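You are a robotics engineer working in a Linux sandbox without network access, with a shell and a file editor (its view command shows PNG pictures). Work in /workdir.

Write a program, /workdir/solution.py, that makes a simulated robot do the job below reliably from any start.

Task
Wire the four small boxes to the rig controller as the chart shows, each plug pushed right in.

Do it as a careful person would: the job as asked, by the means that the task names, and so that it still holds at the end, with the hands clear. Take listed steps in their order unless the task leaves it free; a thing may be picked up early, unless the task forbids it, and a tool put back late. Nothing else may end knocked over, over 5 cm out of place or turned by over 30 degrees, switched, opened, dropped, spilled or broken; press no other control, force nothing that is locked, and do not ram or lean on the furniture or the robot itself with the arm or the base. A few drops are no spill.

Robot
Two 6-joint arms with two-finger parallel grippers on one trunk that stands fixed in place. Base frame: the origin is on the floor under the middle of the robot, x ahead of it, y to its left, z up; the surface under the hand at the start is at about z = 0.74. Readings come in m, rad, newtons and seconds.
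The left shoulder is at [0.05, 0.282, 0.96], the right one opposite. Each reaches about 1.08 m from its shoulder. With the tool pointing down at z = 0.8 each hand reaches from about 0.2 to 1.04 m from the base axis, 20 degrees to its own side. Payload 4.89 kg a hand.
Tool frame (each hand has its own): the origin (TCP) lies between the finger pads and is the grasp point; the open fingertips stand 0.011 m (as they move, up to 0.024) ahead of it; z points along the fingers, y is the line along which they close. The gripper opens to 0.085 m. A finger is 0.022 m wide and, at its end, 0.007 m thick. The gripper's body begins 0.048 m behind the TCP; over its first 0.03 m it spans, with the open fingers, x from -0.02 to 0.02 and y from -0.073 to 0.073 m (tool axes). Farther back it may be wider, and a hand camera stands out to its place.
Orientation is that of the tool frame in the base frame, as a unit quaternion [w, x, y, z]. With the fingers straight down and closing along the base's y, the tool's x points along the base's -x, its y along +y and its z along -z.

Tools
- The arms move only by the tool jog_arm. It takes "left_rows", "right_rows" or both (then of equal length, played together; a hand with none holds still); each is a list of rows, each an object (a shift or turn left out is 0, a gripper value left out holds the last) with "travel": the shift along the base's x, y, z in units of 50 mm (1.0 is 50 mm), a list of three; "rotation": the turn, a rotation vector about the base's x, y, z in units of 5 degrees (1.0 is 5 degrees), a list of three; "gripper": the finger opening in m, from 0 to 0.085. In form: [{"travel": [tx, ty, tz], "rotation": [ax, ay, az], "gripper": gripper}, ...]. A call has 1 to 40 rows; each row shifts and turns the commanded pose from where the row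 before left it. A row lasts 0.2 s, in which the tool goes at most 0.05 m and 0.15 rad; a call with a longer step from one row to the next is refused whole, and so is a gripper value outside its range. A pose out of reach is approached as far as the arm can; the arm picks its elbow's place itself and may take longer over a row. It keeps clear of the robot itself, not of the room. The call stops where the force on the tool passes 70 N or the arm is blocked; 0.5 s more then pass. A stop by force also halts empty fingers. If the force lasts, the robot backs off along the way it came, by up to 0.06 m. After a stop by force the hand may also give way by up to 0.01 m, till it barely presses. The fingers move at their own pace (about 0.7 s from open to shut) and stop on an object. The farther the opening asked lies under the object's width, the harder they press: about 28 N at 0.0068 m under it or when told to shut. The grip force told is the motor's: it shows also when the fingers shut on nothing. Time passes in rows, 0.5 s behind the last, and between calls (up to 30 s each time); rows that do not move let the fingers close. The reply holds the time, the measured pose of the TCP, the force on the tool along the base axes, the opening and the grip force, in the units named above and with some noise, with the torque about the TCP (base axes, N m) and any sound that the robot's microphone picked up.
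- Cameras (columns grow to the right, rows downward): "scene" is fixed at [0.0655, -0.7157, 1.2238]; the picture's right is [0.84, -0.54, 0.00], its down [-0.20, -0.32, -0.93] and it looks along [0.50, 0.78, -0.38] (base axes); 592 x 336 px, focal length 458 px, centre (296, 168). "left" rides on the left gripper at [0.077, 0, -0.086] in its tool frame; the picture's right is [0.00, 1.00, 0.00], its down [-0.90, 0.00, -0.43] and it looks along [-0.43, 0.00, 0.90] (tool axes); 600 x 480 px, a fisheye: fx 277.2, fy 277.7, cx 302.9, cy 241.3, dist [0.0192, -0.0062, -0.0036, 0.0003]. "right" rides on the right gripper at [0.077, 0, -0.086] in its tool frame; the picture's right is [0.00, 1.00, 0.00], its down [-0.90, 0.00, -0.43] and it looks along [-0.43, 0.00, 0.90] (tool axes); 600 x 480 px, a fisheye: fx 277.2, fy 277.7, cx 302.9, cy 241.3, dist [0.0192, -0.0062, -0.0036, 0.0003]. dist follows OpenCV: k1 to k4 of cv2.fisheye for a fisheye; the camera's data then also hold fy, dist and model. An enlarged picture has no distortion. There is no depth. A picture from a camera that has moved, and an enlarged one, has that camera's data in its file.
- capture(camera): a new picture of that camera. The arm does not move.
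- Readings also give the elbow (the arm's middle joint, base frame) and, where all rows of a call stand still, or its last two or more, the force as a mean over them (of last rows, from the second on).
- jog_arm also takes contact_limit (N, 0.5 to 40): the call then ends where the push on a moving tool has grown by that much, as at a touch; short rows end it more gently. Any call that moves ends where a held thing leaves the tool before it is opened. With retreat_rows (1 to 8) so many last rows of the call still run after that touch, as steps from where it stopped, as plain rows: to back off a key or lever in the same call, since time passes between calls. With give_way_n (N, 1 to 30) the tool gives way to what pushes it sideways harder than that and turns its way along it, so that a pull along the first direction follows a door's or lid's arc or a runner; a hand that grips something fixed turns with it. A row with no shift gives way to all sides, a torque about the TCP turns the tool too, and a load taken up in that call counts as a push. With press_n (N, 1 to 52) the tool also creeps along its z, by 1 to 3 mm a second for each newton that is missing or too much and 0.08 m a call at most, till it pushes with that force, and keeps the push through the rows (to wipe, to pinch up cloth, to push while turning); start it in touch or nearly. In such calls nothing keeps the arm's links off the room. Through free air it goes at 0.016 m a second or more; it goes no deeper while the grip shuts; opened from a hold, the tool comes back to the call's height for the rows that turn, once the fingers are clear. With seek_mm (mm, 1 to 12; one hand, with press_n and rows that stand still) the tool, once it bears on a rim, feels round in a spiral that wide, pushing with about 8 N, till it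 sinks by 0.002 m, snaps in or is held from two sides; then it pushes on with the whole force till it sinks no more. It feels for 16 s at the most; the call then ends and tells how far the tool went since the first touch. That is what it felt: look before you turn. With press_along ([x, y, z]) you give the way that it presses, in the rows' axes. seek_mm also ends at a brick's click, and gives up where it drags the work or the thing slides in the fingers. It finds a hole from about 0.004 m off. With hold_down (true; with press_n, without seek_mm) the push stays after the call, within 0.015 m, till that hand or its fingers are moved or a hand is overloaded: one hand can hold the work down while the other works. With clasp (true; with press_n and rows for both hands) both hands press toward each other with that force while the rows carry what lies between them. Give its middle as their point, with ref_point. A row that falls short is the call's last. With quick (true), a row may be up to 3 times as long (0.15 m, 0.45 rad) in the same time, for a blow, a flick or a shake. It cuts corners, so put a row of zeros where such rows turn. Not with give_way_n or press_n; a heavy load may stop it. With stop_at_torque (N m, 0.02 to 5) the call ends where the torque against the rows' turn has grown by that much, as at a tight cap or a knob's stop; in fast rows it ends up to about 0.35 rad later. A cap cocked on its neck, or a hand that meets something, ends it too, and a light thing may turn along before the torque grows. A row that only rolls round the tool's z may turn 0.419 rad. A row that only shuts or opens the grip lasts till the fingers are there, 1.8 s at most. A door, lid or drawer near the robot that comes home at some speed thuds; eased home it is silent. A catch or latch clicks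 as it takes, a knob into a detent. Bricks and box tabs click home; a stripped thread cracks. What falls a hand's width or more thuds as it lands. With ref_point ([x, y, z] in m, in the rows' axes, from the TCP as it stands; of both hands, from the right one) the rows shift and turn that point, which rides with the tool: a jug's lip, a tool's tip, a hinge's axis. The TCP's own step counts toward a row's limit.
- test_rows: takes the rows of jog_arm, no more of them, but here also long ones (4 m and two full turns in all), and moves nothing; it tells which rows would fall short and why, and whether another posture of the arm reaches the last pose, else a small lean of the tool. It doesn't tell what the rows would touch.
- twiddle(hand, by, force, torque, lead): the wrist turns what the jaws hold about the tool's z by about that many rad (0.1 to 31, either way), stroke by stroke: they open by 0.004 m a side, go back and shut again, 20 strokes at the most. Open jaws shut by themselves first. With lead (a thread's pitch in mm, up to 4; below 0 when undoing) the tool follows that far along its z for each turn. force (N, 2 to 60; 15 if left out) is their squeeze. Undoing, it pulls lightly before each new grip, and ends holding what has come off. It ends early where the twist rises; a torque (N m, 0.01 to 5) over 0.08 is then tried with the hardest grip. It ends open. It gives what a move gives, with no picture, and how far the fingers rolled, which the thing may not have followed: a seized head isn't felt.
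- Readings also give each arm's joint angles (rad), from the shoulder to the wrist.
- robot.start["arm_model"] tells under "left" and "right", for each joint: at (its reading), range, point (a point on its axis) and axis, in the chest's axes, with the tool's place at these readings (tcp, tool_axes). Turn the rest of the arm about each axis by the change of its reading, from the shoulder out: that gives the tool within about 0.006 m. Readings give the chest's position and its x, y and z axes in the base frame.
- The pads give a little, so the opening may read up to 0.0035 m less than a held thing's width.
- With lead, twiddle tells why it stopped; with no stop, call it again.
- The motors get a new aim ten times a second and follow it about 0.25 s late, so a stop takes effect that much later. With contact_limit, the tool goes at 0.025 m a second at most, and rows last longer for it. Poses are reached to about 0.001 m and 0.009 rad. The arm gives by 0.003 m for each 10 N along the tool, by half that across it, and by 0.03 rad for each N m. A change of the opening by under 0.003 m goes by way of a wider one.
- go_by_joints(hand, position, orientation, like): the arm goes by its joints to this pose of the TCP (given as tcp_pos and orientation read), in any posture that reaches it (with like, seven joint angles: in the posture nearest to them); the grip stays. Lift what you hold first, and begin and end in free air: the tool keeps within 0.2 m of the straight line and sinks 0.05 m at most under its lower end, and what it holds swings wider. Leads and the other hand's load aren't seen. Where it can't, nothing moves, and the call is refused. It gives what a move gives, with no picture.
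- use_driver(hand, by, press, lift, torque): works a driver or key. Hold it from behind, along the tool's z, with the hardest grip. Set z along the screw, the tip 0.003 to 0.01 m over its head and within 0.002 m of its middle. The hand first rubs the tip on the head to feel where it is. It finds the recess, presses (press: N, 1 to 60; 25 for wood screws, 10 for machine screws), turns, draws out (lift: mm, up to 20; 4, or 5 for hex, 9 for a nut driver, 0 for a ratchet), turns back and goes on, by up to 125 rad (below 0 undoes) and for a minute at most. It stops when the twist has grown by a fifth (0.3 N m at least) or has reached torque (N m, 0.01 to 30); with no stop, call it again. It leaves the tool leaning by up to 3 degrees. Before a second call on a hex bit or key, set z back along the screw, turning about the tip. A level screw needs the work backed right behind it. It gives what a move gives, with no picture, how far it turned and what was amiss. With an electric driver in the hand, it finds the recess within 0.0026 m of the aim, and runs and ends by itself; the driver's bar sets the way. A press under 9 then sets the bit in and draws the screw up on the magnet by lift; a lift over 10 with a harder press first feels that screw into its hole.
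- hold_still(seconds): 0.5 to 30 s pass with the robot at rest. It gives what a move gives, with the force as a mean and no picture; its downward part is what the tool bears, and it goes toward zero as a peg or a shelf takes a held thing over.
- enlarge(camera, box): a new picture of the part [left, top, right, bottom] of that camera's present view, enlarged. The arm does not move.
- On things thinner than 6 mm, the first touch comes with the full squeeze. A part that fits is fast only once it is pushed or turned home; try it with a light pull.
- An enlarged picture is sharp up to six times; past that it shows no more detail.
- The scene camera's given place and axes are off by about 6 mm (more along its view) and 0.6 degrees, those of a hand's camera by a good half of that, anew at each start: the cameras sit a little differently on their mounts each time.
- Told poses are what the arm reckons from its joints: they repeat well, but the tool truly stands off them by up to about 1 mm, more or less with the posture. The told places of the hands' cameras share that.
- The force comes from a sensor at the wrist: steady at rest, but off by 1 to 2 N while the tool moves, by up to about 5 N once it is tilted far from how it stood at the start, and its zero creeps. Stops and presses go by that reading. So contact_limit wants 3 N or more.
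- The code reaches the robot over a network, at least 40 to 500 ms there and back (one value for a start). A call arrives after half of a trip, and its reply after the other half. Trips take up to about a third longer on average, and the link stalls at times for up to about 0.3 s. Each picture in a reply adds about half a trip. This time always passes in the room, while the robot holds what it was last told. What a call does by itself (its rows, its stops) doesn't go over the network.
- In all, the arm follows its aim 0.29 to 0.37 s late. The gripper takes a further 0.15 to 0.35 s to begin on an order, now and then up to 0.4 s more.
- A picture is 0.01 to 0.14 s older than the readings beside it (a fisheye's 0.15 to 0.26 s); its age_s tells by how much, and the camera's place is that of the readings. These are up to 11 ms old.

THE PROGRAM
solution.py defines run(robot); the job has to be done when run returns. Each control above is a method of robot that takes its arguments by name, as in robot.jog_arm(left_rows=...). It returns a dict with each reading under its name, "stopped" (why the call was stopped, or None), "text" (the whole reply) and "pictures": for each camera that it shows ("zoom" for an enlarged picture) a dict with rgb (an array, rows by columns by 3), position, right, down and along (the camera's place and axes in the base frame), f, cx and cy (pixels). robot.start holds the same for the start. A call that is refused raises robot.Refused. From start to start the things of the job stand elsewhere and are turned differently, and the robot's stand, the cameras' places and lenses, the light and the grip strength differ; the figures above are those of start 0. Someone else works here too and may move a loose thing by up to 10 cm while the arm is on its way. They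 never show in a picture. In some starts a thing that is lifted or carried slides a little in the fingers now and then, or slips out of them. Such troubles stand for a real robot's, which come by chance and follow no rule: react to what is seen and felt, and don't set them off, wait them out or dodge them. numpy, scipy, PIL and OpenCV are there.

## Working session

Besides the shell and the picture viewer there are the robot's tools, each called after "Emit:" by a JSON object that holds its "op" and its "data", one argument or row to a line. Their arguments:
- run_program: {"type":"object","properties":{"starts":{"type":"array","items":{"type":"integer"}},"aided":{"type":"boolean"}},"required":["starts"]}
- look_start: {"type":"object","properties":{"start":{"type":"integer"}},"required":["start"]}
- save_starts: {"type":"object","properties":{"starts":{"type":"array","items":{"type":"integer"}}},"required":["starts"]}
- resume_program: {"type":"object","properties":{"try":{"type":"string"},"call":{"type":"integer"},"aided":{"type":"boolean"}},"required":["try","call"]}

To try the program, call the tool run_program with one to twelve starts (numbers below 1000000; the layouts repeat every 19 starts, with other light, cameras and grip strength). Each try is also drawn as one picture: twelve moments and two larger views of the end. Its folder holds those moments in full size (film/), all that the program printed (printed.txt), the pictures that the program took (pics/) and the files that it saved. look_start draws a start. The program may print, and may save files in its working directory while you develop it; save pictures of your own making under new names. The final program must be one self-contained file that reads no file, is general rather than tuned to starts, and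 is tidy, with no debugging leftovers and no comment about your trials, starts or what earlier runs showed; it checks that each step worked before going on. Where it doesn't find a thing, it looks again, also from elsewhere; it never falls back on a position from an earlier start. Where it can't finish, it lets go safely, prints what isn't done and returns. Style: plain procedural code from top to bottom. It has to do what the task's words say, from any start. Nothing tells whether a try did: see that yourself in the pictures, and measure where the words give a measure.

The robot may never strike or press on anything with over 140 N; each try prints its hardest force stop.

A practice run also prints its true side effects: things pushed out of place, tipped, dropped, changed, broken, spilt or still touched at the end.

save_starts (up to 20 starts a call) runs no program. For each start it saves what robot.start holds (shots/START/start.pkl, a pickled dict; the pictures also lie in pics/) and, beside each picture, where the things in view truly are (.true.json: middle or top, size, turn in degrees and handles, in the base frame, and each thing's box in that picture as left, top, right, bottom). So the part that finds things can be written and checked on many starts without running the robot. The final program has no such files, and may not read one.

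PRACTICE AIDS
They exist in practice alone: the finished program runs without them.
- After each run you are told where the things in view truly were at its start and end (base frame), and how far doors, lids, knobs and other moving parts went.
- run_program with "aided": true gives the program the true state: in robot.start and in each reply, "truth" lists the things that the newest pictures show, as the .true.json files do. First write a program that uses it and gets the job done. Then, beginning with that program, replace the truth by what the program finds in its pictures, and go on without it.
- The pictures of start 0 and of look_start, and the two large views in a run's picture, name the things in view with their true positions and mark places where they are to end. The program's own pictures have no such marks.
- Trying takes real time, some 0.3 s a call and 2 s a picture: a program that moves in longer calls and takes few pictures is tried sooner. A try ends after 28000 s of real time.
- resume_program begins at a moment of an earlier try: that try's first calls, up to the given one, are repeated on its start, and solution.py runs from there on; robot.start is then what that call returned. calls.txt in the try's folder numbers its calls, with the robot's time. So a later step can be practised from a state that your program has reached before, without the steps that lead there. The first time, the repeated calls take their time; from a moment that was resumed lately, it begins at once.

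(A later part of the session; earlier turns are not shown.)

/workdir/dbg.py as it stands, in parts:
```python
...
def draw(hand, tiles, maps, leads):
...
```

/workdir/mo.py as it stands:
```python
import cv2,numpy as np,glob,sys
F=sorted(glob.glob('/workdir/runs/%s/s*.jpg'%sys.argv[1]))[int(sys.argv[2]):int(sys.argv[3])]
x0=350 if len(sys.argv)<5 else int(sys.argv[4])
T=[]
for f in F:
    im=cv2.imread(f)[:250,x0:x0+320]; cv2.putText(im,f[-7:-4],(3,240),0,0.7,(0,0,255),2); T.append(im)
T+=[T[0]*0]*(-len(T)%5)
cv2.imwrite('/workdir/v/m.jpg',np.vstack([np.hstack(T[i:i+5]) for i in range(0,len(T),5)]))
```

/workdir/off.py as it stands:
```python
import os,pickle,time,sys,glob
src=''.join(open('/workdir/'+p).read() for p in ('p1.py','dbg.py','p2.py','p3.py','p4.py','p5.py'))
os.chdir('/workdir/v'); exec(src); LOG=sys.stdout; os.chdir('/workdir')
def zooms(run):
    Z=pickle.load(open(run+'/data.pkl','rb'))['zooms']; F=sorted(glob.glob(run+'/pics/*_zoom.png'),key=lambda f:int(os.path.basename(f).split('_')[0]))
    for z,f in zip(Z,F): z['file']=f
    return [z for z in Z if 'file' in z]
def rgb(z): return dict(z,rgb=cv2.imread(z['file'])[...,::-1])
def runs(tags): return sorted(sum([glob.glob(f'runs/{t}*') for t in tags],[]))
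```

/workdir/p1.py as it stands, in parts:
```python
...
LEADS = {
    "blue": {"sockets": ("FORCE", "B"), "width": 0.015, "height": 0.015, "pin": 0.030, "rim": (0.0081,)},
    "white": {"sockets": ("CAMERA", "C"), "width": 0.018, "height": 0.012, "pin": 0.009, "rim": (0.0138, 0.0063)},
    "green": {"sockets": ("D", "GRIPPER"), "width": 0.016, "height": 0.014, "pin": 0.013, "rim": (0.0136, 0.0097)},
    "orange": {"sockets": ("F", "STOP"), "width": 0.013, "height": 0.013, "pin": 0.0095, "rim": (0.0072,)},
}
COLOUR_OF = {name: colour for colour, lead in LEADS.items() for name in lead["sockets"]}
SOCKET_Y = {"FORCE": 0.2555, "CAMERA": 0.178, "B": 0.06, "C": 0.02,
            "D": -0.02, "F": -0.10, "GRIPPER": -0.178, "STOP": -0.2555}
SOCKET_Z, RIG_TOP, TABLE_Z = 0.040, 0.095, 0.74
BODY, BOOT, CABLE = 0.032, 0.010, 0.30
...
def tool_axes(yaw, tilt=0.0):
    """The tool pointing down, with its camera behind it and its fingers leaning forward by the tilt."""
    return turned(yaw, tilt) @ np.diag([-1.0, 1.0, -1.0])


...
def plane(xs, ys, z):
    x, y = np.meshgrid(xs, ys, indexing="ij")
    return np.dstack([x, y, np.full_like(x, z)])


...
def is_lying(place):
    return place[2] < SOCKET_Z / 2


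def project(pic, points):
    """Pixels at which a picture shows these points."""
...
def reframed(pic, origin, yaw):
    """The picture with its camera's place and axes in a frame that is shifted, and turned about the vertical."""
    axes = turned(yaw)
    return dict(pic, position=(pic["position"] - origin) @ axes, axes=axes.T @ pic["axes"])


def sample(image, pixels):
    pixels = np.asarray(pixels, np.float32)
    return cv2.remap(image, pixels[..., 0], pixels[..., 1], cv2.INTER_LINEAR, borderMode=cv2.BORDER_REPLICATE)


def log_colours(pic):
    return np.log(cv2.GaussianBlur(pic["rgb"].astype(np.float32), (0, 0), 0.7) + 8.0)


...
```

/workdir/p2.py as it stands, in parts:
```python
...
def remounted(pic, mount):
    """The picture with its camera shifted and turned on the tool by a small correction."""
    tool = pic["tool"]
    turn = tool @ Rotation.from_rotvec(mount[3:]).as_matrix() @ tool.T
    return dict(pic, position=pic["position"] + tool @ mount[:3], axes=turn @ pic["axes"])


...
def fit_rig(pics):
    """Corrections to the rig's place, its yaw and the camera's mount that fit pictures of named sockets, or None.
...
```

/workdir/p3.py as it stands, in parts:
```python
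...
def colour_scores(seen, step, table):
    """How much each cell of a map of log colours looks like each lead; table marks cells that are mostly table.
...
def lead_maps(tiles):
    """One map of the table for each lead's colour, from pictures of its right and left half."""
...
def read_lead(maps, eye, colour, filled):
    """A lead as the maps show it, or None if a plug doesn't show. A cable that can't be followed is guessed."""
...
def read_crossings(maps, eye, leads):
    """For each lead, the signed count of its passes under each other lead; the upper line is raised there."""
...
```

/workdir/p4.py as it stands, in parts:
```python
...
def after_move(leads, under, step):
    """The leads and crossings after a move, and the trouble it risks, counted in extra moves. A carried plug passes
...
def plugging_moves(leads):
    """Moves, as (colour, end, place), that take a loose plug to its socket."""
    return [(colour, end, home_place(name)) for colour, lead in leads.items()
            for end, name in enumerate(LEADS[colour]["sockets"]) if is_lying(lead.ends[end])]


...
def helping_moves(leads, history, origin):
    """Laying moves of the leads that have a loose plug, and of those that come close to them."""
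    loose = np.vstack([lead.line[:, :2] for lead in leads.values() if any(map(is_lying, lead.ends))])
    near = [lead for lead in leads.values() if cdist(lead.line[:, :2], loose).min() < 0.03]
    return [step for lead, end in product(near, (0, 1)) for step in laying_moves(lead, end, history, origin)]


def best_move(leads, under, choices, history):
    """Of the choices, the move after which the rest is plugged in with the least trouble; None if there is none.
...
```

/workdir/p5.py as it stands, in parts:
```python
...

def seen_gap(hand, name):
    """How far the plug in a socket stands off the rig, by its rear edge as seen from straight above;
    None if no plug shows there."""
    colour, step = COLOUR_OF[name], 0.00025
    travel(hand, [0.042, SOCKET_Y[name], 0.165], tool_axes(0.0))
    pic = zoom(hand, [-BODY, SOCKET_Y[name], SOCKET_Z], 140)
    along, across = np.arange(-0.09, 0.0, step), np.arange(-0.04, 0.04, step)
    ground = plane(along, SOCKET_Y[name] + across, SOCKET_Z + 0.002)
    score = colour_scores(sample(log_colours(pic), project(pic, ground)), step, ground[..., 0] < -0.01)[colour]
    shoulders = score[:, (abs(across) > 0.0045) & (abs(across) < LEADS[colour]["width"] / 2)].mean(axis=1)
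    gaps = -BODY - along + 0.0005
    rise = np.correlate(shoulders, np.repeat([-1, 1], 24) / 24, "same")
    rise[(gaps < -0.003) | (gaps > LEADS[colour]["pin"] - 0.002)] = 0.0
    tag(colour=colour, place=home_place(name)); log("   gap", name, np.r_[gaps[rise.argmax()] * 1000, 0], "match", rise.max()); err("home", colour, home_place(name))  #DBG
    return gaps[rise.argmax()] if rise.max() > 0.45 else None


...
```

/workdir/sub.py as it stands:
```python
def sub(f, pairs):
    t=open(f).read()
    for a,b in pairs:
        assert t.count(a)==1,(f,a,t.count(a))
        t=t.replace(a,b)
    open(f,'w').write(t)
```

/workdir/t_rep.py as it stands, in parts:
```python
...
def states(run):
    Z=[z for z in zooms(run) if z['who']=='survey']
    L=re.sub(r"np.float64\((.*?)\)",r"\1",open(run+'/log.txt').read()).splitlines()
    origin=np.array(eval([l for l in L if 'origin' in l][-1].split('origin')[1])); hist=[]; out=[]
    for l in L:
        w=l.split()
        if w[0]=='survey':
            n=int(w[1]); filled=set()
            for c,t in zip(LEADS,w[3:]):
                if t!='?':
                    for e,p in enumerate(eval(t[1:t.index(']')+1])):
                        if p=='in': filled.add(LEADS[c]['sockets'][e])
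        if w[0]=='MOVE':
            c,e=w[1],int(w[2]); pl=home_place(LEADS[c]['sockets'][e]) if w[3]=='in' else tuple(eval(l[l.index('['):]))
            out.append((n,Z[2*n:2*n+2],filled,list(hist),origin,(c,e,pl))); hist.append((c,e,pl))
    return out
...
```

```bash
cd /workdir && cat > fin.py <<'E'
# fin.py RUN face_x mid_y : redraw the surveys of a run of the final build -> RUN/sNN.jpg, RUN/list.txt
import sys,json
argv=sys.argv
exec(open('off.py').read())
def load(run_,ox,oy):
    F=sorted(glob.glob(run_+'/pics/*_zoom.png'),key=lambda f:int(os.path.basename(f).split('_')[0]))
    views=((0.25, 0.04, -30, 25), (0.16, 0.08, 0, 0), (0.14, 0.04, 0, 38),(0.10, 0.04, 30, 15), (0.07, 0.03, 0, 15))
    cal={};k=0;O=np.array([ox,oy,0.74])
    def pic(f,tool):
        j=json.load(open(f[:-4]+'.json'))
        return dict(j,file=f,rgb=cv2.imread(f)[...,::-1],position=np.array(j['position'])-O,axes=np.column_stack([j['right'],j['down'],j['along']]),tool=tool)
    for side in (1,-1):
        pics=[]
        for y,back,yaw,tilt in views:
            for n in (("FORCE","CAMERA","B") if side>0 else ("STOP","GRIPPER","F")):
                if abs(SOCKET_Y[n]-side*y)<0.14:
                    pics.append((n,pic(F[k],tool_axes(np.radians(side*yaw),np.radians(tilt))))); k+=1
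        cal[side]=fit_rig(pics)
    return [pic(f,tool_axes(0.0)) for f in F[k:]],cal
if __name__=='__main__':
    run_='runs/'+argv[1]
    P,cal=load(run_,float(argv[2]),float(argv[3]))
    os.chdir(run_)
    k=0; filled=set(); fix=cal[-1]
    while k<len(P):
        p=P[k]; no=os.path.basename(p['file'])[:-9]
        if p['position'][2]>0.45:
            tiles=[reframed(remounted(t,fix[4:]),fix[:3],fix[3]) for t in P[k:k+2]]; k+=2
            maps,eye=lead_maps(tiles),tiles[0]['position']
            leads={c:l for c in LEADS if (l:=read_lead(maps,eye,c,filled))}
            print(no,'' if abs(eye[1])<0.05 else 'other',end=' ')
            draw(SimpleNamespace(reply={'t':0}),tiles,maps,leads)
        else:
            k+=1
            if p['position'][2]>0.24 and p['position'][0]>-0.05:
                n=min(SOCKET_Y,key=lambda n:abs(SOCKET_Y[n]-p['position'][1])); filled.add(n); print(no,'   gap',n)
            else: print(no,'   hover',np.round(p['position'],3))
E
python fin.py 023_start2019 0.4722 0.065 > v/2019.txt; grep -v "cross" v/2019.txt | sed 's/np.float64//g' | head -90 | cut -c1-190
```

```text
rig 10 [0.2359, 0.3132, -0.4795, 2.2759, 3.9353, 0.2992, -1.4609, 3.3099, 2.5788, -3.2432] 0.3592 1.2409
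rig 10 [0.2612, 0.3435, -0.3686, 2.2412, 3.7924, 0.412, -1.4584, 3.7829, 2.8056, -3.2895] 0.379 1.3184
rig 10 [0.3753, 0.3293, -0.1102, 2.5984, 3.5823, 0.3287, -1.7401, 3.5967, 3.1254, -3.5048] 0.411 1.3126
rig 11 [1.3663, 0.1848, 0.464, 0.755, -0.8068, 0.0301, -4.4718, -1.8947, -0.5442, -3.0168] 0.3138 2.2062
rig 11 [1.3225, 0.0445, 0.5565, 0.6921, -0.8618, -0.1084, -4.5656, -1.8616, -0.2803, -3.0943] 0.2006 1.7496
rig 11 [1.4542, 0.1316, 0.4334, 0.4567, -0.8387, -0.0452, -4.4459, -2.0296, -0.5591, -2.8363] 0.2963 1.8586
080  survey 0 0 b[(-128,263,35),(-82,194,35)]L307 w[(-66,14,5),(-60,-71,0)]L316 g[(-98,-29,0),(-94,-115,0)]L305 o[(-124,-163,10),(-108,-245,10)]L309
089    hover [-0.195 -0.028  0.163]
101  survey 1 0 b[(-128,263,35),(-80,194,35)]L308 w[(-72,14,-5),(-60,-71,0)]L308 g[(-175,10,30),(-94,-115,0)]L303 o[(-124,-163,10),(-108,-245,10)]L308
109    hover [-0.19  -0.114  0.164]
120  survey 2 0 b[(-128,263,35),(-80,194,35)]L309 w[(-72,14,-5),(-60,-71,0)]L317 g[(-177,10,25),(-151,-35,35)]L301 o[(-124,-163,10),(-108,-245,10)]L308
129    hover [-0.161  0.137  0.163]
144    gap B
148  survey 3 0 b[(-118,265,65),'in']L308 w[(-66,18,-5),(-54,-67,0)]L311 g[(-171,14,25),(-147,-31,35)]L302 o[(-118,-159,10),(-104,-243,10)]L307
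156    hover [-0.204 -0.262  0.163]
171    gap STOP
174  survey 4 0 b[(-122,259,65),'in']L309 w[(-72,14,-5),(-60,-71,0)]L308 g[(-177,10,25),(-151,-35,35)]L301 o[(-120,-165,30),'in']L313
182    hover [-0.171  0.023  0.163]
192  survey 5 0 b[(-118,265,65),'in']L308 w[(-92,20,0),(-54,-65,0)]L316 g[(-185,8,20),(-149,-33,35)]L300 o[(-116,-161,30),'in']L307
200    hover [-0.205 -0.212  0.162]
215    gap F
218  survey 6 0 b[(-122,259,65),'in']L310 w[(-98,16,0),(-60,-69,0)]L313 g[(-189,4,20),(-153,-37,35)]L301 o['in','in']L314
227    hover [-0.209  0.016  0.157]
241    gap CAMERA
245  survey 7 0 b[(-118,265,65),'in']L307 w['in',(-58,-55,-45)]L313 g[(-136,64,-5),(-126,26,25)]L304 o['in','in']L305
252    hover [-0.134  0.013  0.163]
      match green [-0.1575, 0.0905] 0.6356
262  survey 8 0 b[(-116,267,55),'in']L309 w['in',(-66,132,20)]L304 g[(-157,90,130),(-136,58,-30)]UNSEEN300 o['in','in']L305
      match green [-0.1575, 0.0905] 0.6332
      socket STOP 0.8217
267 other survey 9 0 b[(-115,268,55),'in']L309 w['in',(-64,130,20)]L308 g[(-157,91,130),(-133,57,-30)]UNSEEN300 o['in','in']L306
      match green [-0.1595, 0.0945] 0.6282
      socket F 0.8032
      socket STOP 0.7608
272 other survey 10 0 b[(-116,269,55),'in']L311 w['in',(-64,136,20)]L291 g[(-160,94,130),(-138,62,-45)]UNSEEN300 o['in','in']L306
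282    hover [-0.137  0.178  0.184]
293    gap CAMERA
      match green [-0.1615, 0.0885] 0.6424
296  survey 11 0 b[(-116,267,55),'in']L310 w['in',(-48,194,20)]UNSEEN305 g[(-161,88,135),(-139,56,-25)]UNSEEN300 o['in','in']L306
      socket CAMERA 0.6552
      match green [-0.1495, 0.0785] 0.6441
301 other survey 12 0 b[(-115,268,55),'in']L309 w['in',(-66,128,20)]UNSEEN305 g[(-149,79,-30),(-137,55,-25)]UNSEEN300 o['in','in']L305
      match green [-0.1615, 0.0905] 0.6551
      socket STOP 0.7972
306 other survey 13 0 b[(-116,269,55),'in']L310 w['in',(-46,196,20)]UNSEEN305 g[(-162,90,135),(-138,56,-25)]UNSEEN300 o['in','in']L305
314    hover [-0.179  0.181  0.162]
328    gap FORCE
      match green [-0.1495, 0.0825] 0.6467
331  survey 14 0 b['in','in']L304 w['in',(-66,130,15)]UNSEEN305 g[(-149,82,-30),(-137,56,-25)]UNSEEN300 o['in','in']L305
      socket CAMERA 0.6229
      match green [-0.1495, 0.0805] 0.6611
      socket STOP 0.8244
336 other survey 15 0 b['in','in']L300 w['in',(-66,130,20)]UNSEEN305 g[(-149,81,-30),(-137,55,-25)]UNSEEN300 o['in','in']L306
      match green [-0.1475, 0.0825] 0.6371
      socket F 0.8408
      socket STOP 0.759
342 other survey 16 0 b['in','in']L304 w['in',(-68,132,15)]UNSEEN305 g[(-148,82,-30),(-138,58,-25)]UNSEEN300 o['in','in']L305
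349    hover [-0.144  0.156  0.161]
363    gap CAMERA
      match green [-0.1355, 0.0625] 0.6889
      match green [-0.1355, 0.0885] 0.6272
366  survey 17 0 b['in','in']L303 w['in',(-56,132,15)]UNSEEN305 g[(-136,88,-50),(-136,62,-35)]L308 o['in','in']L305
      match green [-0.1335, 0.0585] 0.6962
      match green [-0.1355, 0.0865] 0.6554
      socket STOP 0.8376
371 other survey 18 0 b['in','in']L300 w['in',(-58,130,20)]UNSEEN305 g[(-135,87,-50),(-133,59,-40)]UNSEEN300 o['in','in']L306
379    hover [-0.166  0.091  0.157]
389  survey 19 0 b['in','in']L306 w['in',(-46,112,0)]UNSEEN305 g[(-134,106,-40),(-130,76,-20)]L296 o['in','in']L305
      match green [-0.1335, 0.1045] 0.6924
      socket STOP 0.8451
394 other survey 20 0 b['in','in']L304 w['in',(-48,110,5)]L304 g[(-133,104,-40),(-131,77,-20)]L295 o['in','in']L306
403    hover [-0.175  0.106  0.151]
420    gap C
      socket C 0.0
423  survey 21 0 b['in','in']L303 w['in',(-48,138,25)]UNSEEN305 g[(-114,90,-35),(-108,64,-10)]UNSEEN300 o['in','in']L305
      socket C 0.0
      socket STOP 0.7852
428 other survey 22 0 b['in','in']L301 w['in',(-50,136,30)]UNSEEN305 g[(-113,91,-35),(-107,63,-15)]UNSEEN300 o['in','in']L307
      socket C 0.0
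      match green [-0.1055, 0.0645] 0.6962
      socket STOP 0.8221
433 other survey 23 0 b['in','in']L305 w['in',(-50,140,25)]UNSEEN305 g[(-114,92,-35),(-106,64,-10)]UNSEEN300 o['in','in']L305
442    hover [-0.218  0.08   0.158]
      socket C 0.0
448  survey 24 0 b['in','in']L308 w['in',(-54,132,25)]UNSEEN305 g[(-120,86,-35),(-114,60,-10)]UNSEEN300 o['in','in']L314
      socket C 0.0
453 other survey 25 0 b['in','in']L307 w['in',(-54,130,25)]UNSEEN305 g[(-119,87,-35),(-111,59,-10)]UNSEEN300 o['in','in']L316
      socket C 0.0
      match green [-0.1115, 0.0605] 0.6643
458 other survey 26 0 b['in','in']L311 w['in',(-54,134,25)]UNSEEN305 g[(-120,86,-35),(-112,60,-10)]UNSEEN300 o['in','in']L314
```

```bash
cd /workdir && cp v/2019.txt runs/023_start2019/list.txt && python mo.py 023_start2019 0 15 170 && cp v/m.jpg v/m1.jpg && python mo.py 023_start2019 15 30 170 && cp v/m.jpg v/m2.jpg; grep -n "cross" v/2019.txt | head -20
```

```text
(no output)
```

View /workdir/v/m1.jpg

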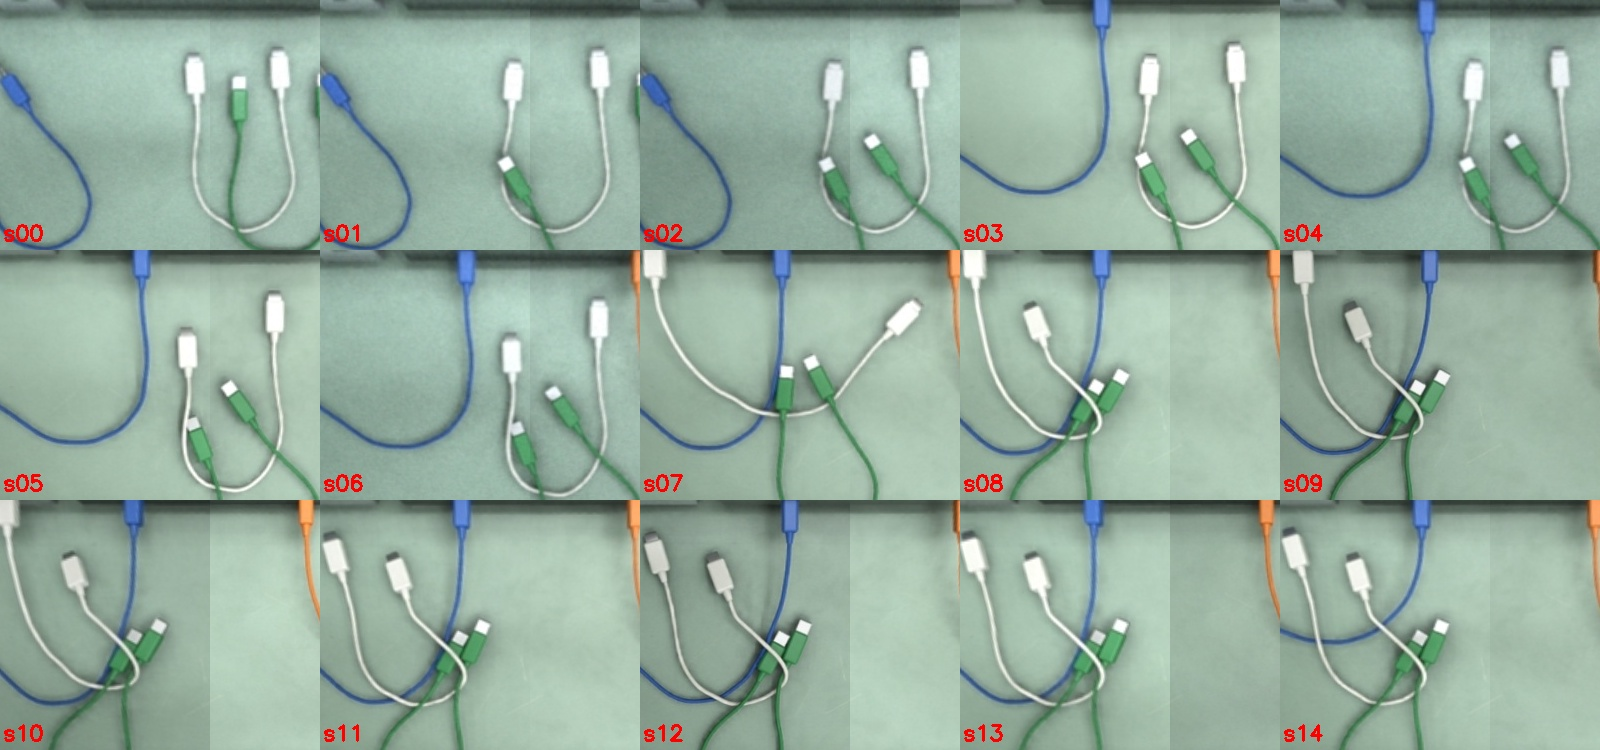

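```bash
cd /workdir && cat > t_fin.py <<'E'
import sys,io
A=list(sys.argv)
__name__='x'; exec(open('fin.py').read())
def nm(st): return st[0][0]+str(st[1])+('@%d,%d'%(st[2][0]*1000,st[2][1]*1000) if is_lying(st[2]) else '')
def state(P,cal,no,filled,side=-1):
    k=[os.path.basename(p['file'])[:-9] for p in P].index(no); fix=cal[side]
    tiles=[reframed(remounted(t,fix[4:]),fix[:3],fix[3]) for t in P[k:k+2]]
    maps,eye=lead_maps(tiles),tiles[0]['position']
    leads={c:l for c in LEADS if (l:=read_lead(maps,eye,c,filled))}
    return leads,read_crossings(maps,eye,leads)
def options(leads,under,origin,hist=[]):
    global LOG
    ch=plugging_moves(leads)+helping_moves(leads,hist,origin); opts=[]
    for key in sorted({(m[0],m[1],is_lying(m[2])) for m in ch}):
        LOG=io.StringIO(); b=best_move(leads,under,[m for m in ch if (m[0],m[1],is_lying(m[2]))==key],hist)
        opts.append((float(LOG.getvalue().split()[-1]),nm(b),round(after_move(leads,under,b)[2],2)))
    LOG=sys.stdout
    return ' '.join('%s:%.2f(%.2f)'%(b,c,t) for c,b,t in sorted(opts))
E
python - <<'E'
import sys; sys.argv=['x']
exec(open('t_fin.py').read())
P,cal=load('runs/023_start2019',0.4722,0.065)
O=np.array([0.4722,0.065,0.74])
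for no in ('080','101','120'):
    leads,under=state(P,cal,no,set())
    print(no,{k:v for k,v in under.items() if v}); print(options(leads,under,O))
E
grep -n "DBG" p4.py
```

```text
rig 10 [0.2359, 0.3132, -0.4795, 2.2759, 3.9353, 0.2992, -1.4609, 3.3099, 2.5788, -3.2432] 0.3592 1.2409
rig 10 [0.2612, 0.3435, -0.3686, 2.2412, 3.7924, 0.412, -1.4584, 3.7829, 2.8056, -3.2895] 0.379 1.3184
rig 10 [0.3753, 0.3293, -0.1102, 2.5984, 3.5823, 0.3287, -1.7401, 3.5967, 3.1254, -3.5048] 0.411 1.3126
rig 11 [1.3663, 0.1848, 0.464, 0.755, -0.8068, 0.0301, -4.4718, -1.8947, -0.5442, -3.0168] 0.3138 2.2062
rig 11 [1.3225, 0.0445, 0.5565, 0.6921, -0.8618, -0.1084, -4.5656, -1.8616, -0.2803, -3.0943] 0.2006 1.7496
rig 11 [1.4542, 0.1316, 0.4334, 0.4567, -0.8387, -0.0452, -4.4459, -2.0296, -0.5591, -2.8363] 0.2963 1.8586
   cross green 40 over white 51 1 [0.0, 0.9899]
080 {('white', 'green'): 1}
g0@-173,14:4.95(0.20) o0@-155,-202:14.49(0.00) g1@-177,-119:15.12(0.00) w0@-119,118:15.85(0.10) b0:17.04(0.00) b1:17.04(0.00) o0:17.04(0.00) o1@-150,-238:17.42(0.00) o1:17.80(0.00) b1@-82,233:17.94(0.00) w1@-139,-62:18.05(0.10) b0@-89,273:18.09(0.00) g1:18.40(0.00) g0:18.71(0.00) w0:21.29(1.60) w1:24.10(1.60)
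   cross white 30 over green 2 1 [1.0, 0.35]
   cross green 21 over white 48 1 [0.0, 1.0]
101 {('white', 'green'): 1, ('green', 'white'): 1}
g1@-150,-32:1.09(0.00) w0@-59,118:8.16(0.00) w1@-135,-30:10.62(0.00) b1@-90,105:13.07(0.00) o0@-155,-202:13.53(0.00) o1@-84,-267:15.29(0.00) b0:15.79(0.00) b1:15.79(0.00) w1:15.79(0.00) g1:15.89(1.50) o0:16.41(0.00) o1:16.81(0.00) b0@-87,273:16.84(0.00) w0:20.20(1.50) g0@-153,74:22.41(13.82) g0:36.08(13.82)
   cross white 29 over green 1 1 [1.0, 0.35]
   cross green 20 over white 48 1 [0.0, 0.9644]
   cross green 84 over white 65 -1 [0.0, 0.7593]
120 {('green', 'white'): 1}
b0:0.04(0.00) b1:0.04(0.00) o0:0.04(0.00) o1:0.04(0.00) o0@-198,-189:1.06(0.00) b1@-90,105:1.08(0.00) w0@-59,-1:1.08(0.00) w1@-81,-95:1.08(0.00) b0@-87,273:1.09(0.00) o1@-190,-245:1.09(0.00) g1@-138,-26:1.30(0.10) w0:4.35(0.00) w1:8.12(0.00) g1:14.47(1.60) g0@-198,66:15.60(13.82) g0:35.76(15.32)
152:                log("   plan", len(known), "cost", cost)  #DBG
```

```bash
cd /workdir && python fin.py 023_start2020 0.4722 0.065 > runs/023_start2020/list.txt; grep -v "cross\|match\|socket\|rig" runs/023_start2020/list.txt | sed 's/np.float64//g' | cut -c1-150 | awk '/survey/{printf "\n%s %s",$1,($2=="other"?"o" $4:$3)} /gap/{printf " gap%s",$3} /hover/{printf " hov(%s,%s)",$3,$4}' | tr '\n' '|'; ls runs/023_start2020/s*.jpg | wc -l
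```

```text
|084 0 hov([-0.21,-0.149)|105 1 hov([-0.167,0.081) gapC|133 2 hov([-0.139,0.109) gapCAMERA|160 3 hov([-0.177,-0.288) gapSTOP|187 4 hov([-0.184,-0.205) gapF|213 5 hov([-0.301,-0.117) gapGRIPPER|239 6 hov([-0.199,-0.117) gapD|264 7 hov([-0.13,-0.262)|276 8 hov([-0.167,0.186) gapB|301 9 hov([-0.141,-0.261)|314 10 hov([-0.141,0.19) gapFORCE|339 11 hov([-0.12,-0.263)|349 12 hov([-0.131,-0.263)|361 13 hov([-0.141,-0.261)|373 14 hov([-0.119,-0.264)|384 15 hov([-0.13,-0.262)|395 16 hov([-0.14,-0.261)|407 17 hov([-0.129,-0.099) gapF|429 18 hov([-0.119,-0.263)|440 19 hov([-0.166,-0.149) gapF|466 20 hov([-0.13,-0.262)|477 21 hov([-0.141,-0.261)|490 22 hov([-0.12,-0.264)|500 23 hov([-0.13,-0.262)|511 24 hov([-0.141,-0.262)|524 25 hov([-0.119,-0.263)|534 26 hov([-0.13,-0.262)|545 27 hov([-0.118,-0.098) gapF|566 28 hov([-0.141,-0.262)|578 29 hov([-0.164,-0.154) gapF|603 30 hov([-0.12,-0.264)|614 31 hov([-0.13,-0.263)|625 32 hov([-0.141,-0.262)|637 33 hov([-0.119,-0.262)|648 34 hov([-0.131,-0.263)|659 35 hov([-0.141,-0.262)|671 36 hov([-0.118,-0.264)|681 37 hov([-0.131,-0.262)|693 38 hov([-0.141,-0.261)|705 39 hov([-0.12,-0.263)|715 40 gapFORCE gapB gapCAMERA gapC gapD gapGRIPPER gapF gapSTOP hov([-0.118,-0.255) gapSTOP|764 41 gapFORCE gapB gapCAMERA gapC gapD gapGRIPPER gapF gapSTOP42
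```

```bash
cd /workdir && python mo.py 023_start2020 3 13 430; grep "survey [3-9] \|survey 1[0-2] \|socket" runs/023_start2020/list.txt | sed 's/np.float64//g' | cut -c1-170 | head -24
```

```text
160  survey 3 0 b[(-84,301,15),(-66,215,10)]L314 w['in','in']L313 g[(-128,-47,0),(-187,-137,-10)]L308 o[(-80,-199,5),(-72,-283,5)]L312
187  survey 4 0 b[(-88,293,15),(-70,211,15)]L306 w['in','in']L315 g[(-128,-47,0),(-189,-137,-10)]L303 o[(-82,-197,5),'in']L313
213  survey 5 0 b[(-88,293,15),(-70,211,15)]L306 w['in','in']L315 g[(-130,-47,0),(-189,-137,-10)]L302 o['in','in']L315
239  survey 6 0 b[(-88,293,15),(-70,211,15)]L307 w['in','in']L315 g[(-120,-53,40),'in']L310 o['in','in']L314
264  survey 7 0 b[(-88,293,15),(-70,211,15)]L307 w['in','in']L315 g['in','in']L314 o['in','in']L313
276  survey 8 0 b[(-88,293,15),(-70,211,15)]L307 w['in','in']L315 g['in','in']L314 o['in','in']L314
301  survey 9 0 b[(-82,275,55),'in']L313 w['in','in']L313 g['in','in']L311 o['in','in']L310
314  survey 10 0 b[(-86,269,55),'in']L311 w['in','in']L313 g['in','in']L314 o['in','in']L313
339  survey 11 0 b['in','in']L315 w['in','in']L311 g['in','in']L311 o['in','in']L310
349  survey 12 0 b['in','in']L315 w['in','in']L312 g['in','in']L313 o['in','in']L313
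      socket F 0.0
      socket F 0.0
      socket F 0.0612
      socket F 0.0526
```

View /workdir/v/m.jpg

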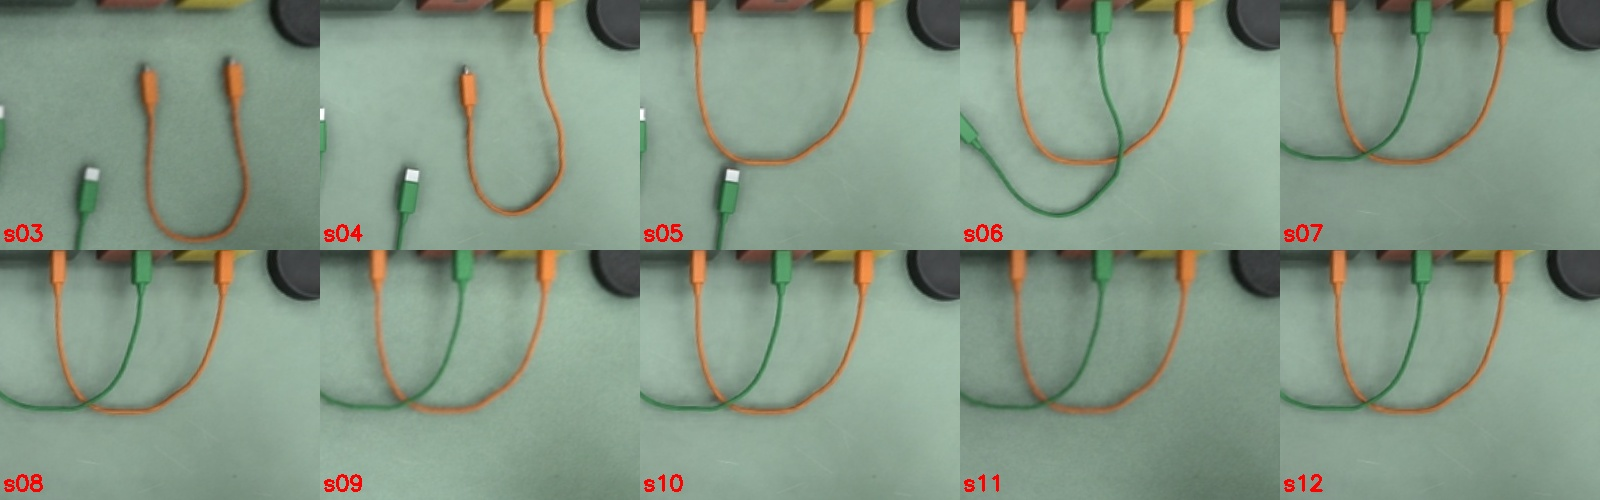

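```bash
cd /workdir && grep "gap STOP\|gap F$" runs/023_start2020/list.txt; python - <<'E'
import sys; sys.argv=['x']
exec(open('t_fin.py').read())
import io; LOG=io.StringIO()
P,cal=load('runs/023_start2020',0.4722,0.065); fix=cal[-1]
print(fix*1000)
T=[]
for p in P:
    if 0.24<p['position'][2]<0.45 and p['position'][0]>-0.05 and abs(p['position'][1]+0.2555)<0.01:
        pic=reframed(remounted(p,fix[4:]),fix[:3],fix[3]); name='STOP'
        colour, step = COLOUR_OF[name], 0.00025
        along, across = np.arange(-0.09, 0.0, step), np.arange(-0.04, 0.04, step)
        ground = plane(along, SOCKET_Y[name] + across, SOCKET_Z + 0.002)
        score = colour_scores(sample(log_colours(pic), project(pic, ground)), step, ground[..., 0] < -0.01)[colour]
        shoulders = score[:, (abs(across) > 0.0045) & (abs(across) < LEADS[colour]["width"] / 2)].mean(axis=1)
        gaps = -BODY - along + 0.0005
        rise = np.correlate(shoulders, np.repeat([-1, 1], 24) / 24, "same")
        rise[(gaps < -0.003) | (gaps > LEADS[colour]["pin"] - 0.002)] = 0.0
        print(p['file'],rise.max(),gaps[rise.argmax()])
        im=sample(pic['rgb'],project(pic,ground))[::-1,::-1,::-1]
        T+=[im,np.uint8(np.dstack([score]*3)*255)[::-1,::-1]]
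cv2.imwrite('v/m.jpg',np.vstack([np.hstack(T[:4]),np.hstack(T[4:8])]))
E
```

```text
183    gap STOP
209    gap F
426    gap F
463    gap F
563    gap F
600    gap F
743    gap F
746    gap STOP
760    gap STOP
791    gap F
794    gap STOP
[-1.67607281  0.63065332 -0.56042314  2.22401971 -1.72620443  1.92929375
 -5.20673404  2.60670973  2.37919909 -4.97742302]
runs/023_start2020/pics/183_zoom.png 0.3910152229170004 0.0002499999999999443
runs/023_start2020/pics/746_zoom.png 0.4930725100760658 0.0002499999999999443
runs/023_start2020/pics/760_zoom.png 0.6224137780955061 0.0002499999999999443
runs/023_start2020/pics/794_zoom.png 0.6270018159217822 -5.594483210025203e-17
```

View /workdir/v/m.jpg

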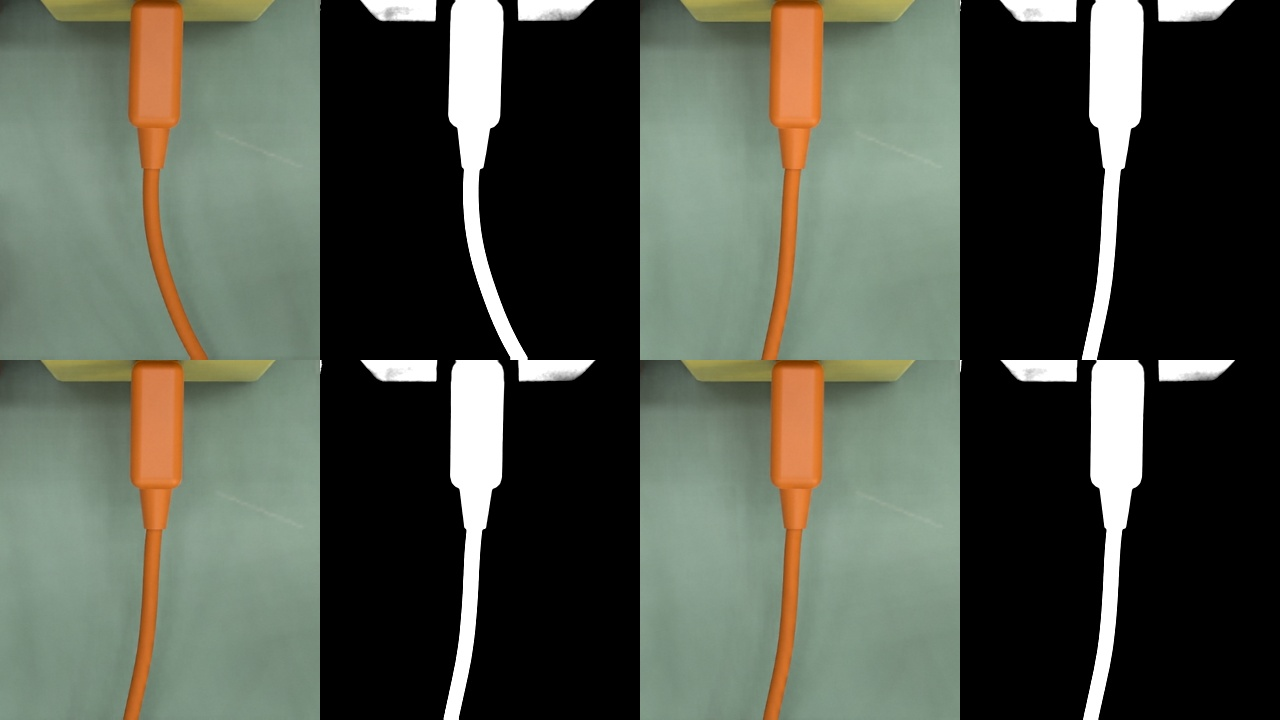

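```bash
cd /workdir && grep -n "def seen_gap" -A 22 p5.py; cat > t_gap2.py <<'E'
exec(open('off.py').read())
R=[]
for run in runs(['01','02']):
    if not os.path.exists(run+'/data.pkl'): continue
    for z in zooms(run):
        if z['who']!='seen_gap': continue
        name=min(SOCKET_Y,key=lambda n:abs(SOCKET_Y[n]-z['tcp'][1])); pic=rgb(z)
        colour, step = COLOUR_OF[name], 0.00025
        along, across = np.arange(-0.09, 0.0, step), np.arange(-0.04, 0.04, step)
        ground = plane(along, SOCKET_Y[name] + across, SOCKET_Z + 0.002)
        score = colour_scores(sample(log_colours(pic), project(pic, ground)), step, ground[..., 0] < -0.01)[colour]
        strips=(abs(across) > 0.0045) & (abs(across) < LEADS[colour]["width"] / 2)
        gaps = -BODY - along + 0.0005; out=(gaps < -0.003) | (gaps > LEADS[colour]["pin"] - 0.002)
        rise = np.correlate(score[:, strips].mean(axis=1), np.repeat([-1, 1], 24) / 24, "same"); rise[out]=0
        new=np.max([np.correlate(score[:, np.roll(strips,s)].mean(axis=1), np.repeat([-1, 1], 24) / 24, "same") for s in range(-12,13)],axis=0); new[out]=0
        T=[t for t in z['truth'] if t[0]==colour and abs(t[1][1]-SOCKET_Y[name])<0.005 and t[1][2]>0.03]
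        R.append((run,z['file'],colour,(-T[0][1][0]-0.016)*1000 if T else (np.nan if z['truth'] else np.inf),rise.max(),gaps[rise.argmax()]*1000,new.max(),gaps[new.argmax()]*1000))
pickle.dump(R,open('v/gap2.pkl','wb'))
for c in LEADS:
    a=np.array([r[3:] for r in R if r[2]==c]); p=np.isfinite(a[:,0]); e=np.isnan(a[:,0])
    print(c,p.sum(),'old',np.percentile(a[p,1],[0,1,10,50]).round(2),'new',np.percentile(a[p,3],[0,1,10,50]).round(2),'gapdiff',np.percentile((a[p,4]-a[p,2]),[0,5,50,95,100]).round(2),'empty',a[e][:,[1,3]].round(2).tolist())
E
python t_gap2.py
```

```text
140:def seen_gap(hand, name):
141-    """How far the plug in a socket stands off the rig, by its rear edge as seen from straight above;
142-    None if no plug shows there."""
143-    colour, step = COLOUR_OF[name], 0.00025
144-    travel(hand, [0.042, SOCKET_Y[name], 0.165], tool_axes(0.0))
145-    pic = zoom(hand, [-BODY, SOCKET_Y[name], SOCKET_Z], 140)
146-    along, across = np.arange(-0.09, 0.0, step), np.arange(-0.04, 0.04, step)
147-    ground = plane(along, SOCKET_Y[name] + across, SOCKET_Z + 0.002)
148-    score = colour_scores(sample(log_colours(pic), project(pic, ground)), step, ground[..., 0] < -0.01)[colour]
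149-    shoulders = score[:, (abs(across) > 0.0045) & (abs(across) < LEADS[colour]["width"] / 2)].mean(axis=1)
150-    gaps = -BODY - along + 0.0005
151-    rise = np.correlate(shoulders, np.repeat([-1, 1], 24) / 24, "same")
152-    rise[(gaps < -0.003) | (gaps > LEADS[colour]["pin"] - 0.002)] = 0.0
153-    tag(colour=colour, place=home_place(name)); log("   gap", name, np.r_[gaps[rise.argmax()] * 1000, 0], "match", rise.max()); err("home", colour, home_place(name))  #DBG
154-    return gaps[rise.argmax()] if rise.max() > 0.45 else None
155-
156-
157-def note_socket(hand, name, filled, most):
158-    """Note whether a socket holds its plug, and with it the gap, up to a limit, that shows with the plug right in."""
159-    gap = seen_gap(hand, name)
160-    if gap is None:
161-        filled.pop(name, None)
162-    else:
blue 143 old [0.   0.   0.73 0.84] new [0.   0.   0.81 0.87] gapdiff [-0.5  -0.25  0.    0.    2.25] empty [[0.75, 0.78], [0.81, 0.81], [0.8, 0.8], [0.78, 0.8], [0.85, 0.88], [0.85, 0.87], [0.89, 0.89], [0.81, 0.87], [0.8, 0.87]]
white 151 old [0.   0.   0.75 0.84] new [0.   0.   0.81 0.84] gapdiff [-56.25   0.     0.     0.     0.25] empty [[0.0, 0.0], [0.0, 0.0], [0.0, 0.0], [0.0, 0.0], [0.0, 0.0]]
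green 142 old [0.  0.  0.7 0.8] new [0.   0.   0.7  0.81] gapdiff [-0.25  0.    0.    0.    0.  ] empty [[0.79, 0.83], [0.79, 0.81], [0.84, 0.84], [0.77, 0.82], [0.82, 0.83], [0.0, 0.02], [0.02, 0.08], [0.02, 0.15], [0.07, 0.1], [0.0, 0.12], [0.08, 0.14], [0.05, 0.08], [0.1, 0.13], [0.05, 0.1], [0.05, 0.13], [0.0, 0.07], [0.0, 0.07], [0.03, 0.13], [0.06, 0.13], [0.0, 0.09], [0.11, 0.15], [0.02, 0.06], [0.04, 0.1], [0.07, 0.14], [0.0, 0.06], [0.03, 0.12], [0.05, 0.13], [0.06, 0.09], [0.03, 0.08], [0.09, 0.13], [0.0, 0.1], [0.03, 0.1], [0.05, 0.15], [0.01, 0.1], [0.03, 0.13], [0.04, 0.13], [0.01, 0.1], [0.08, 0.11], [0.03, 0.13], [0.02, 0.1], [0.81, 0.83], [0.8, 0.8], [0.78, 0.82], [0.8, 0.82], [0.81, 0.82], [0.0, 0.02], [0.05, 0.05], [0.0, 0.0], [0.0, 0.0], [0.0, 0.0], [0.0, 0.0], [0.0, 0.0], [0.0, 0.0], [0.0, 0.0], [0.0, 0.0], [0.0, 0.0], [0.0, 0.0], [0.0, 0.0], [0.0, 0.0], [0.0, 0.0], [0.0, 0.0], [0.0, 0.0], [0.0, 0.0], [0.0, 0.0]]
orange 156 old [0.   0.   0.61 0.83] new [0.   0.   0.87 0.89] gapdiff [-0.5  -0.25  0.    0.   10.25] empty [[0.0, 0.01], [0.01, 0.04], [0.02, 0.02], [0.0, 0.04], [0.0, 0.0], [0.0, 0.0], [0.0, 0.08], [0.0, 0.0], [0.0, 0.0], [0.0, 0.0]]
```

```bash
cd /workdir && python - <<'E'
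import pickle,numpy as np
R=pickle.load(open('v/gap2.pkl','rb'))
for r in R:
    if 0.16<r[6]<0.62 or (np.isfinite(r[3]) and r[6]<0.2): print(r[1][5:],r[2],np.round(r[3:],2))
for c in ('blue','white','green','orange'):
    a=np.array([r[3:] for r in R if r[2]==c and r[6]>0.5 and np.isfinite(r[3]) and r[4]>0.45]); print(c,len(a),np.percentile(a[:,1],[0,5]).round(2),np.percentile(a[:,3],[0,5]).round(2),'err old',np.percentile(a[:,2]-a[:,0],[1,50,99]).round(2),'new',np.percentile(a[:,4]-a[:,0],[1,50,99]).round(2))
E
```

```text
017_start1013/pics/998_zoom.png blue [-0.93  0.34 10.75  0.46 10.25]
017_start1013/pics/1045_zoom.png blue [-0.84  0.53 11.    0.55 11.  ]
017_start1013/pics/1092_zoom.png white [-0.4   0.   -2.5   0.01 -2.75]
017_start1013/pics/1140_zoom.png white [-1.32  0.03 -1.    0.03 -1.  ]
017_start1013/pics/1213_zoom.png orange [-1.95  0.02 -2.75  0.05  7.5 ]
017_start1013/pics/1278_zoom.png blue [-0.93  0.4  11.5   0.42 12.25]
017_start1013/pics/1315_zoom.png blue [-0.93  0.   58.5   0.   58.5 ]
017_start1013/pics/1322_zoom.png white [-0.4  0.  58.5  0.  58.5]
017_start1013/pics/1329_zoom.png green [-1.37  0.   58.5   0.   58.5 ]
017_start1013/pics/1336_zoom.png orange [-1.07  0.   58.5   0.   58.5 ]
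017_start1013/pics/1348_zoom.png blue [-0.93  0.   58.5   0.   58.5 ]
017_start1013/pics/1356_zoom.png white [-0.4  0.  58.5  0.  58.5]
017_start1013/pics/1363_zoom.png green [-1.37  0.   58.5   0.   58.5 ]
017_start1013/pics/1370_zoom.png orange [-1.07  0.   58.5   0.   58.5 ]
017_start1013/pics/1382_zoom.png blue [-0.93  0.   58.5   0.   58.5 ]
017_start1013/pics/1389_zoom.png white [-0.4  0.  58.5  0.  58.5]
017_start1013/pics/1396_zoom.png green [-1.37  0.   58.5   0.   58.5 ]
017_start1013/pics/1403_zoom.png orange [-1.07  0.   58.5   0.   58.5 ]
017_start1013/pics/1425_zoom.png blue [-0.93  0.39 25.75  0.42 28.  ]
017_start1013/pics/1433_zoom.png white [-0.4  0.  58.5  0.  58.5]
017_start1013/pics/1440_zoom.png green [-1.37  0.   58.5   0.   58.5 ]
017_start1013/pics/1447_zoom.png orange [-1.07  0.   58.5   0.   58.5 ]
017_start1013/pics/1459_zoom.png blue [-0.93  0.   58.5   0.   58.5 ]
017_start1013/pics/1466_zoom.png white [-0.4  0.  58.5  0.  58.5]
017_start1013/pics/1473_zoom.png green [-1.37  0.   58.5   0.   58.5 ]
017_start1013/pics/1480_zoom.png orange [-1.07  0.   58.5   0.   58.5 ]
018_start1013/pics/575_zoom.png green [-1.37  0.47 11.    0.49 11.  ]
018_start1013/pics/797_zoom.png orange [-1.95  0.03 -2.75  0.1   6.25]
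018_start1013/pics/1014_zoom.png orange [-2.07  0.   58.5   0.   58.5 ]
018_start1013/pics/1263_zoom.png blue [-0.93  0.   58.5   0.   58.5 ]
018_start1013/pics/1270_zoom.png white [-1.4  0.  58.5  0.  58.5]
018_start1013/pics/1277_zoom.png green [-1.37  0.   58.5   0.   58.5 ]
018_start1013/pics/1285_zoom.png orange [-2.07  0.   58.5   0.   58.5 ]
018_start1013/pics/1297_zoom.png blue [-0.93  0.   58.5   0.   58.5 ]
018_start1013/pics/1304_zoom.png white [-1.4  0.   5.5  0.   5.5]
018_start1013/pics/1311_zoom.png green [-1.37  0.   58.5   0.   58.5 ]
018_start1013/pics/1318_zoom.png orange [-2.07  0.   58.5   0.   58.5 ]
018_start1013/pics/1330_zoom.png blue [-0.93  0.   58.5   0.   58.5 ]
018_start1013/pics/1337_zoom.png white [-1.4  0.   5.   0.   5. ]
018_start1013/pics/1344_zoom.png green [-1.37  0.   58.5   0.   58.5 ]
018_start1013/pics/1351_zoom.png orange [-2.07  0.   58.5   0.   58.5 ]
018_start1013/pics/1364_zoom.png blue [-0.93  0.   58.5   0.   58.5 ]
018_start1013/pics/1371_zoom.png white [-1.4   0.   58.5   0.    2.25]
018_start1013/pics/1378_zoom.png green [-1.37  0.   58.5   0.   58.5 ]
018_start1013/pics/1385_zoom.png orange [-2.07  0.   58.5   0.   58.5 ]
018_start1013/pics/1397_zoom.png blue [-0.93  0.   58.5   0.   58.5 ]
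018_start1013/pics/1404_zoom.png white [-1.4   0.    4.25  0.    4.25]
018_start1013/pics/1411_zoom.png green [-1.37  0.   58.5   0.   58.5 ]
018_start1013/pics/1418_zoom.png orange [-2.07  0.   58.5   0.   58.5 ]
019_start1013/pics/472_zoom.png green [-2.26  0.18 11.    0.32 11.  ]
019_start1013/pics/499_zoom.png orange [-2.07  0.   58.5   0.   58.5 ]
019_start1013/pics/514_zoom.png blue [-0.93  0.   58.5   0.   58.5 ]
019_start1013/pics/521_zoom.png white [-1.4  0.   7.   0.   7. ]
019_start1013/pics/528_zoom.png green [-1.37  0.   58.5   0.   58.5 ]
019_start1013/pics/535_zoom.png orange [-2.07  0.   58.5   0.   58.5 ]
blue 130 [0.53 0.77] [0.55 0.83] err old [-0.96  0.26  1.2 ] new [-0.96  0.22  1.2 ]
white 138 [0.72 0.79] [0.79 0.81] err old [-1.2   0.31  1.49] new [-1.2   0.31  1.49]
green 129 [0.68 0.71] [0.69 0.73] err old [-1.77  0.47  2.96] new [-1.77  0.47  2.96]
orange 141 [0.61 0.69] [0.87 0.88] err old [-2.14  0.33  2.5 ] new [-2.14  0.33  2.32]
```

```bash
cd /workdir && cp p3.py old/p3_b.py && cp p4.py old/p4_b.py && cp p5.py old/p5_b.py && python - <<'E'
from sub import sub
sub('p5.py',[('''    shoulders = score[:, (abs(across) > 0.0045) & (abs(across) < LEADS[colour]["width"] / 2)].mean(axis=1)
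    gaps = -BODY - along + 0.0005
    rise = np.correlate(shoulders, np.repeat([-1, 1], 24) / 24, "same")
''','''    shoulders = (abs(across) > 0.0045) & (abs(across) < LEADS[colour]["width"] / 2)
    strips = [score[:, np.roll(shoulders, aside)].mean(axis=1) for aside in range(-12, 13)]
    rise = np.max([np.correlate(strip, np.repeat([-1, 1], 24) / 24, "same") for strip in strips], axis=0)
    gaps = -BODY - along + 0.0005
''')])
E
for a in "022_start2007 0.5722 0.115" "022_start2010 0.5222 0.015" "023_start2026 0.5722 0.115" "023_start2029 0.5222 0.015" "023_start2053 0.5722 0.015" "023_start2013 0.5722 0.015" "023_start2014 0.5222 0.015" "022_start2011 0.5222 0.065" "022_start2012 0.5222 0.015" "022_start2009 0.6222 -0.035" "022_start2001 0.4722 0.065" "022_start2004 0.6222 0.065"; do set -- $a; python fin.py $a > runs/$1/list.txt & done; wait; nproc
cat > mo2.py <<'E'
import cv2,numpy as np,glob,sys,re
# mo2.py RUN... : all main-view surveys of final-build runs, small
T=[]
for run in sys.argv[1:]:
    keep=[int(re.search(r'survey (\d+)',l)[1]) for l in open('/workdir/runs/%s/list.txt'%run) if 'survey' in l and 'other' not in l]
    for n in keep[:14]:
        im=cv2.resize(cv2.imread('/workdir/runs/%s/s%02d.jpg'%(run,n))[:300,60:700],None,fx=0.5,fy=0.5,interpolation=cv2.INTER_AREA); cv2.putText(im,run[-4:]+' %d'%n,(3,145),0,0.45,(0,0,255),1); T.append(im)
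    T+=[T[0]*0]*(-len(T)%5)
cv2.imwrite('/workdir/v/m.jpg',np.vstack([np.hstack(T[i:i+5]) for i in range(0,len(T),5)]))
E
python mo2.py 022_start2007 022_start2010
```

```text
2
```

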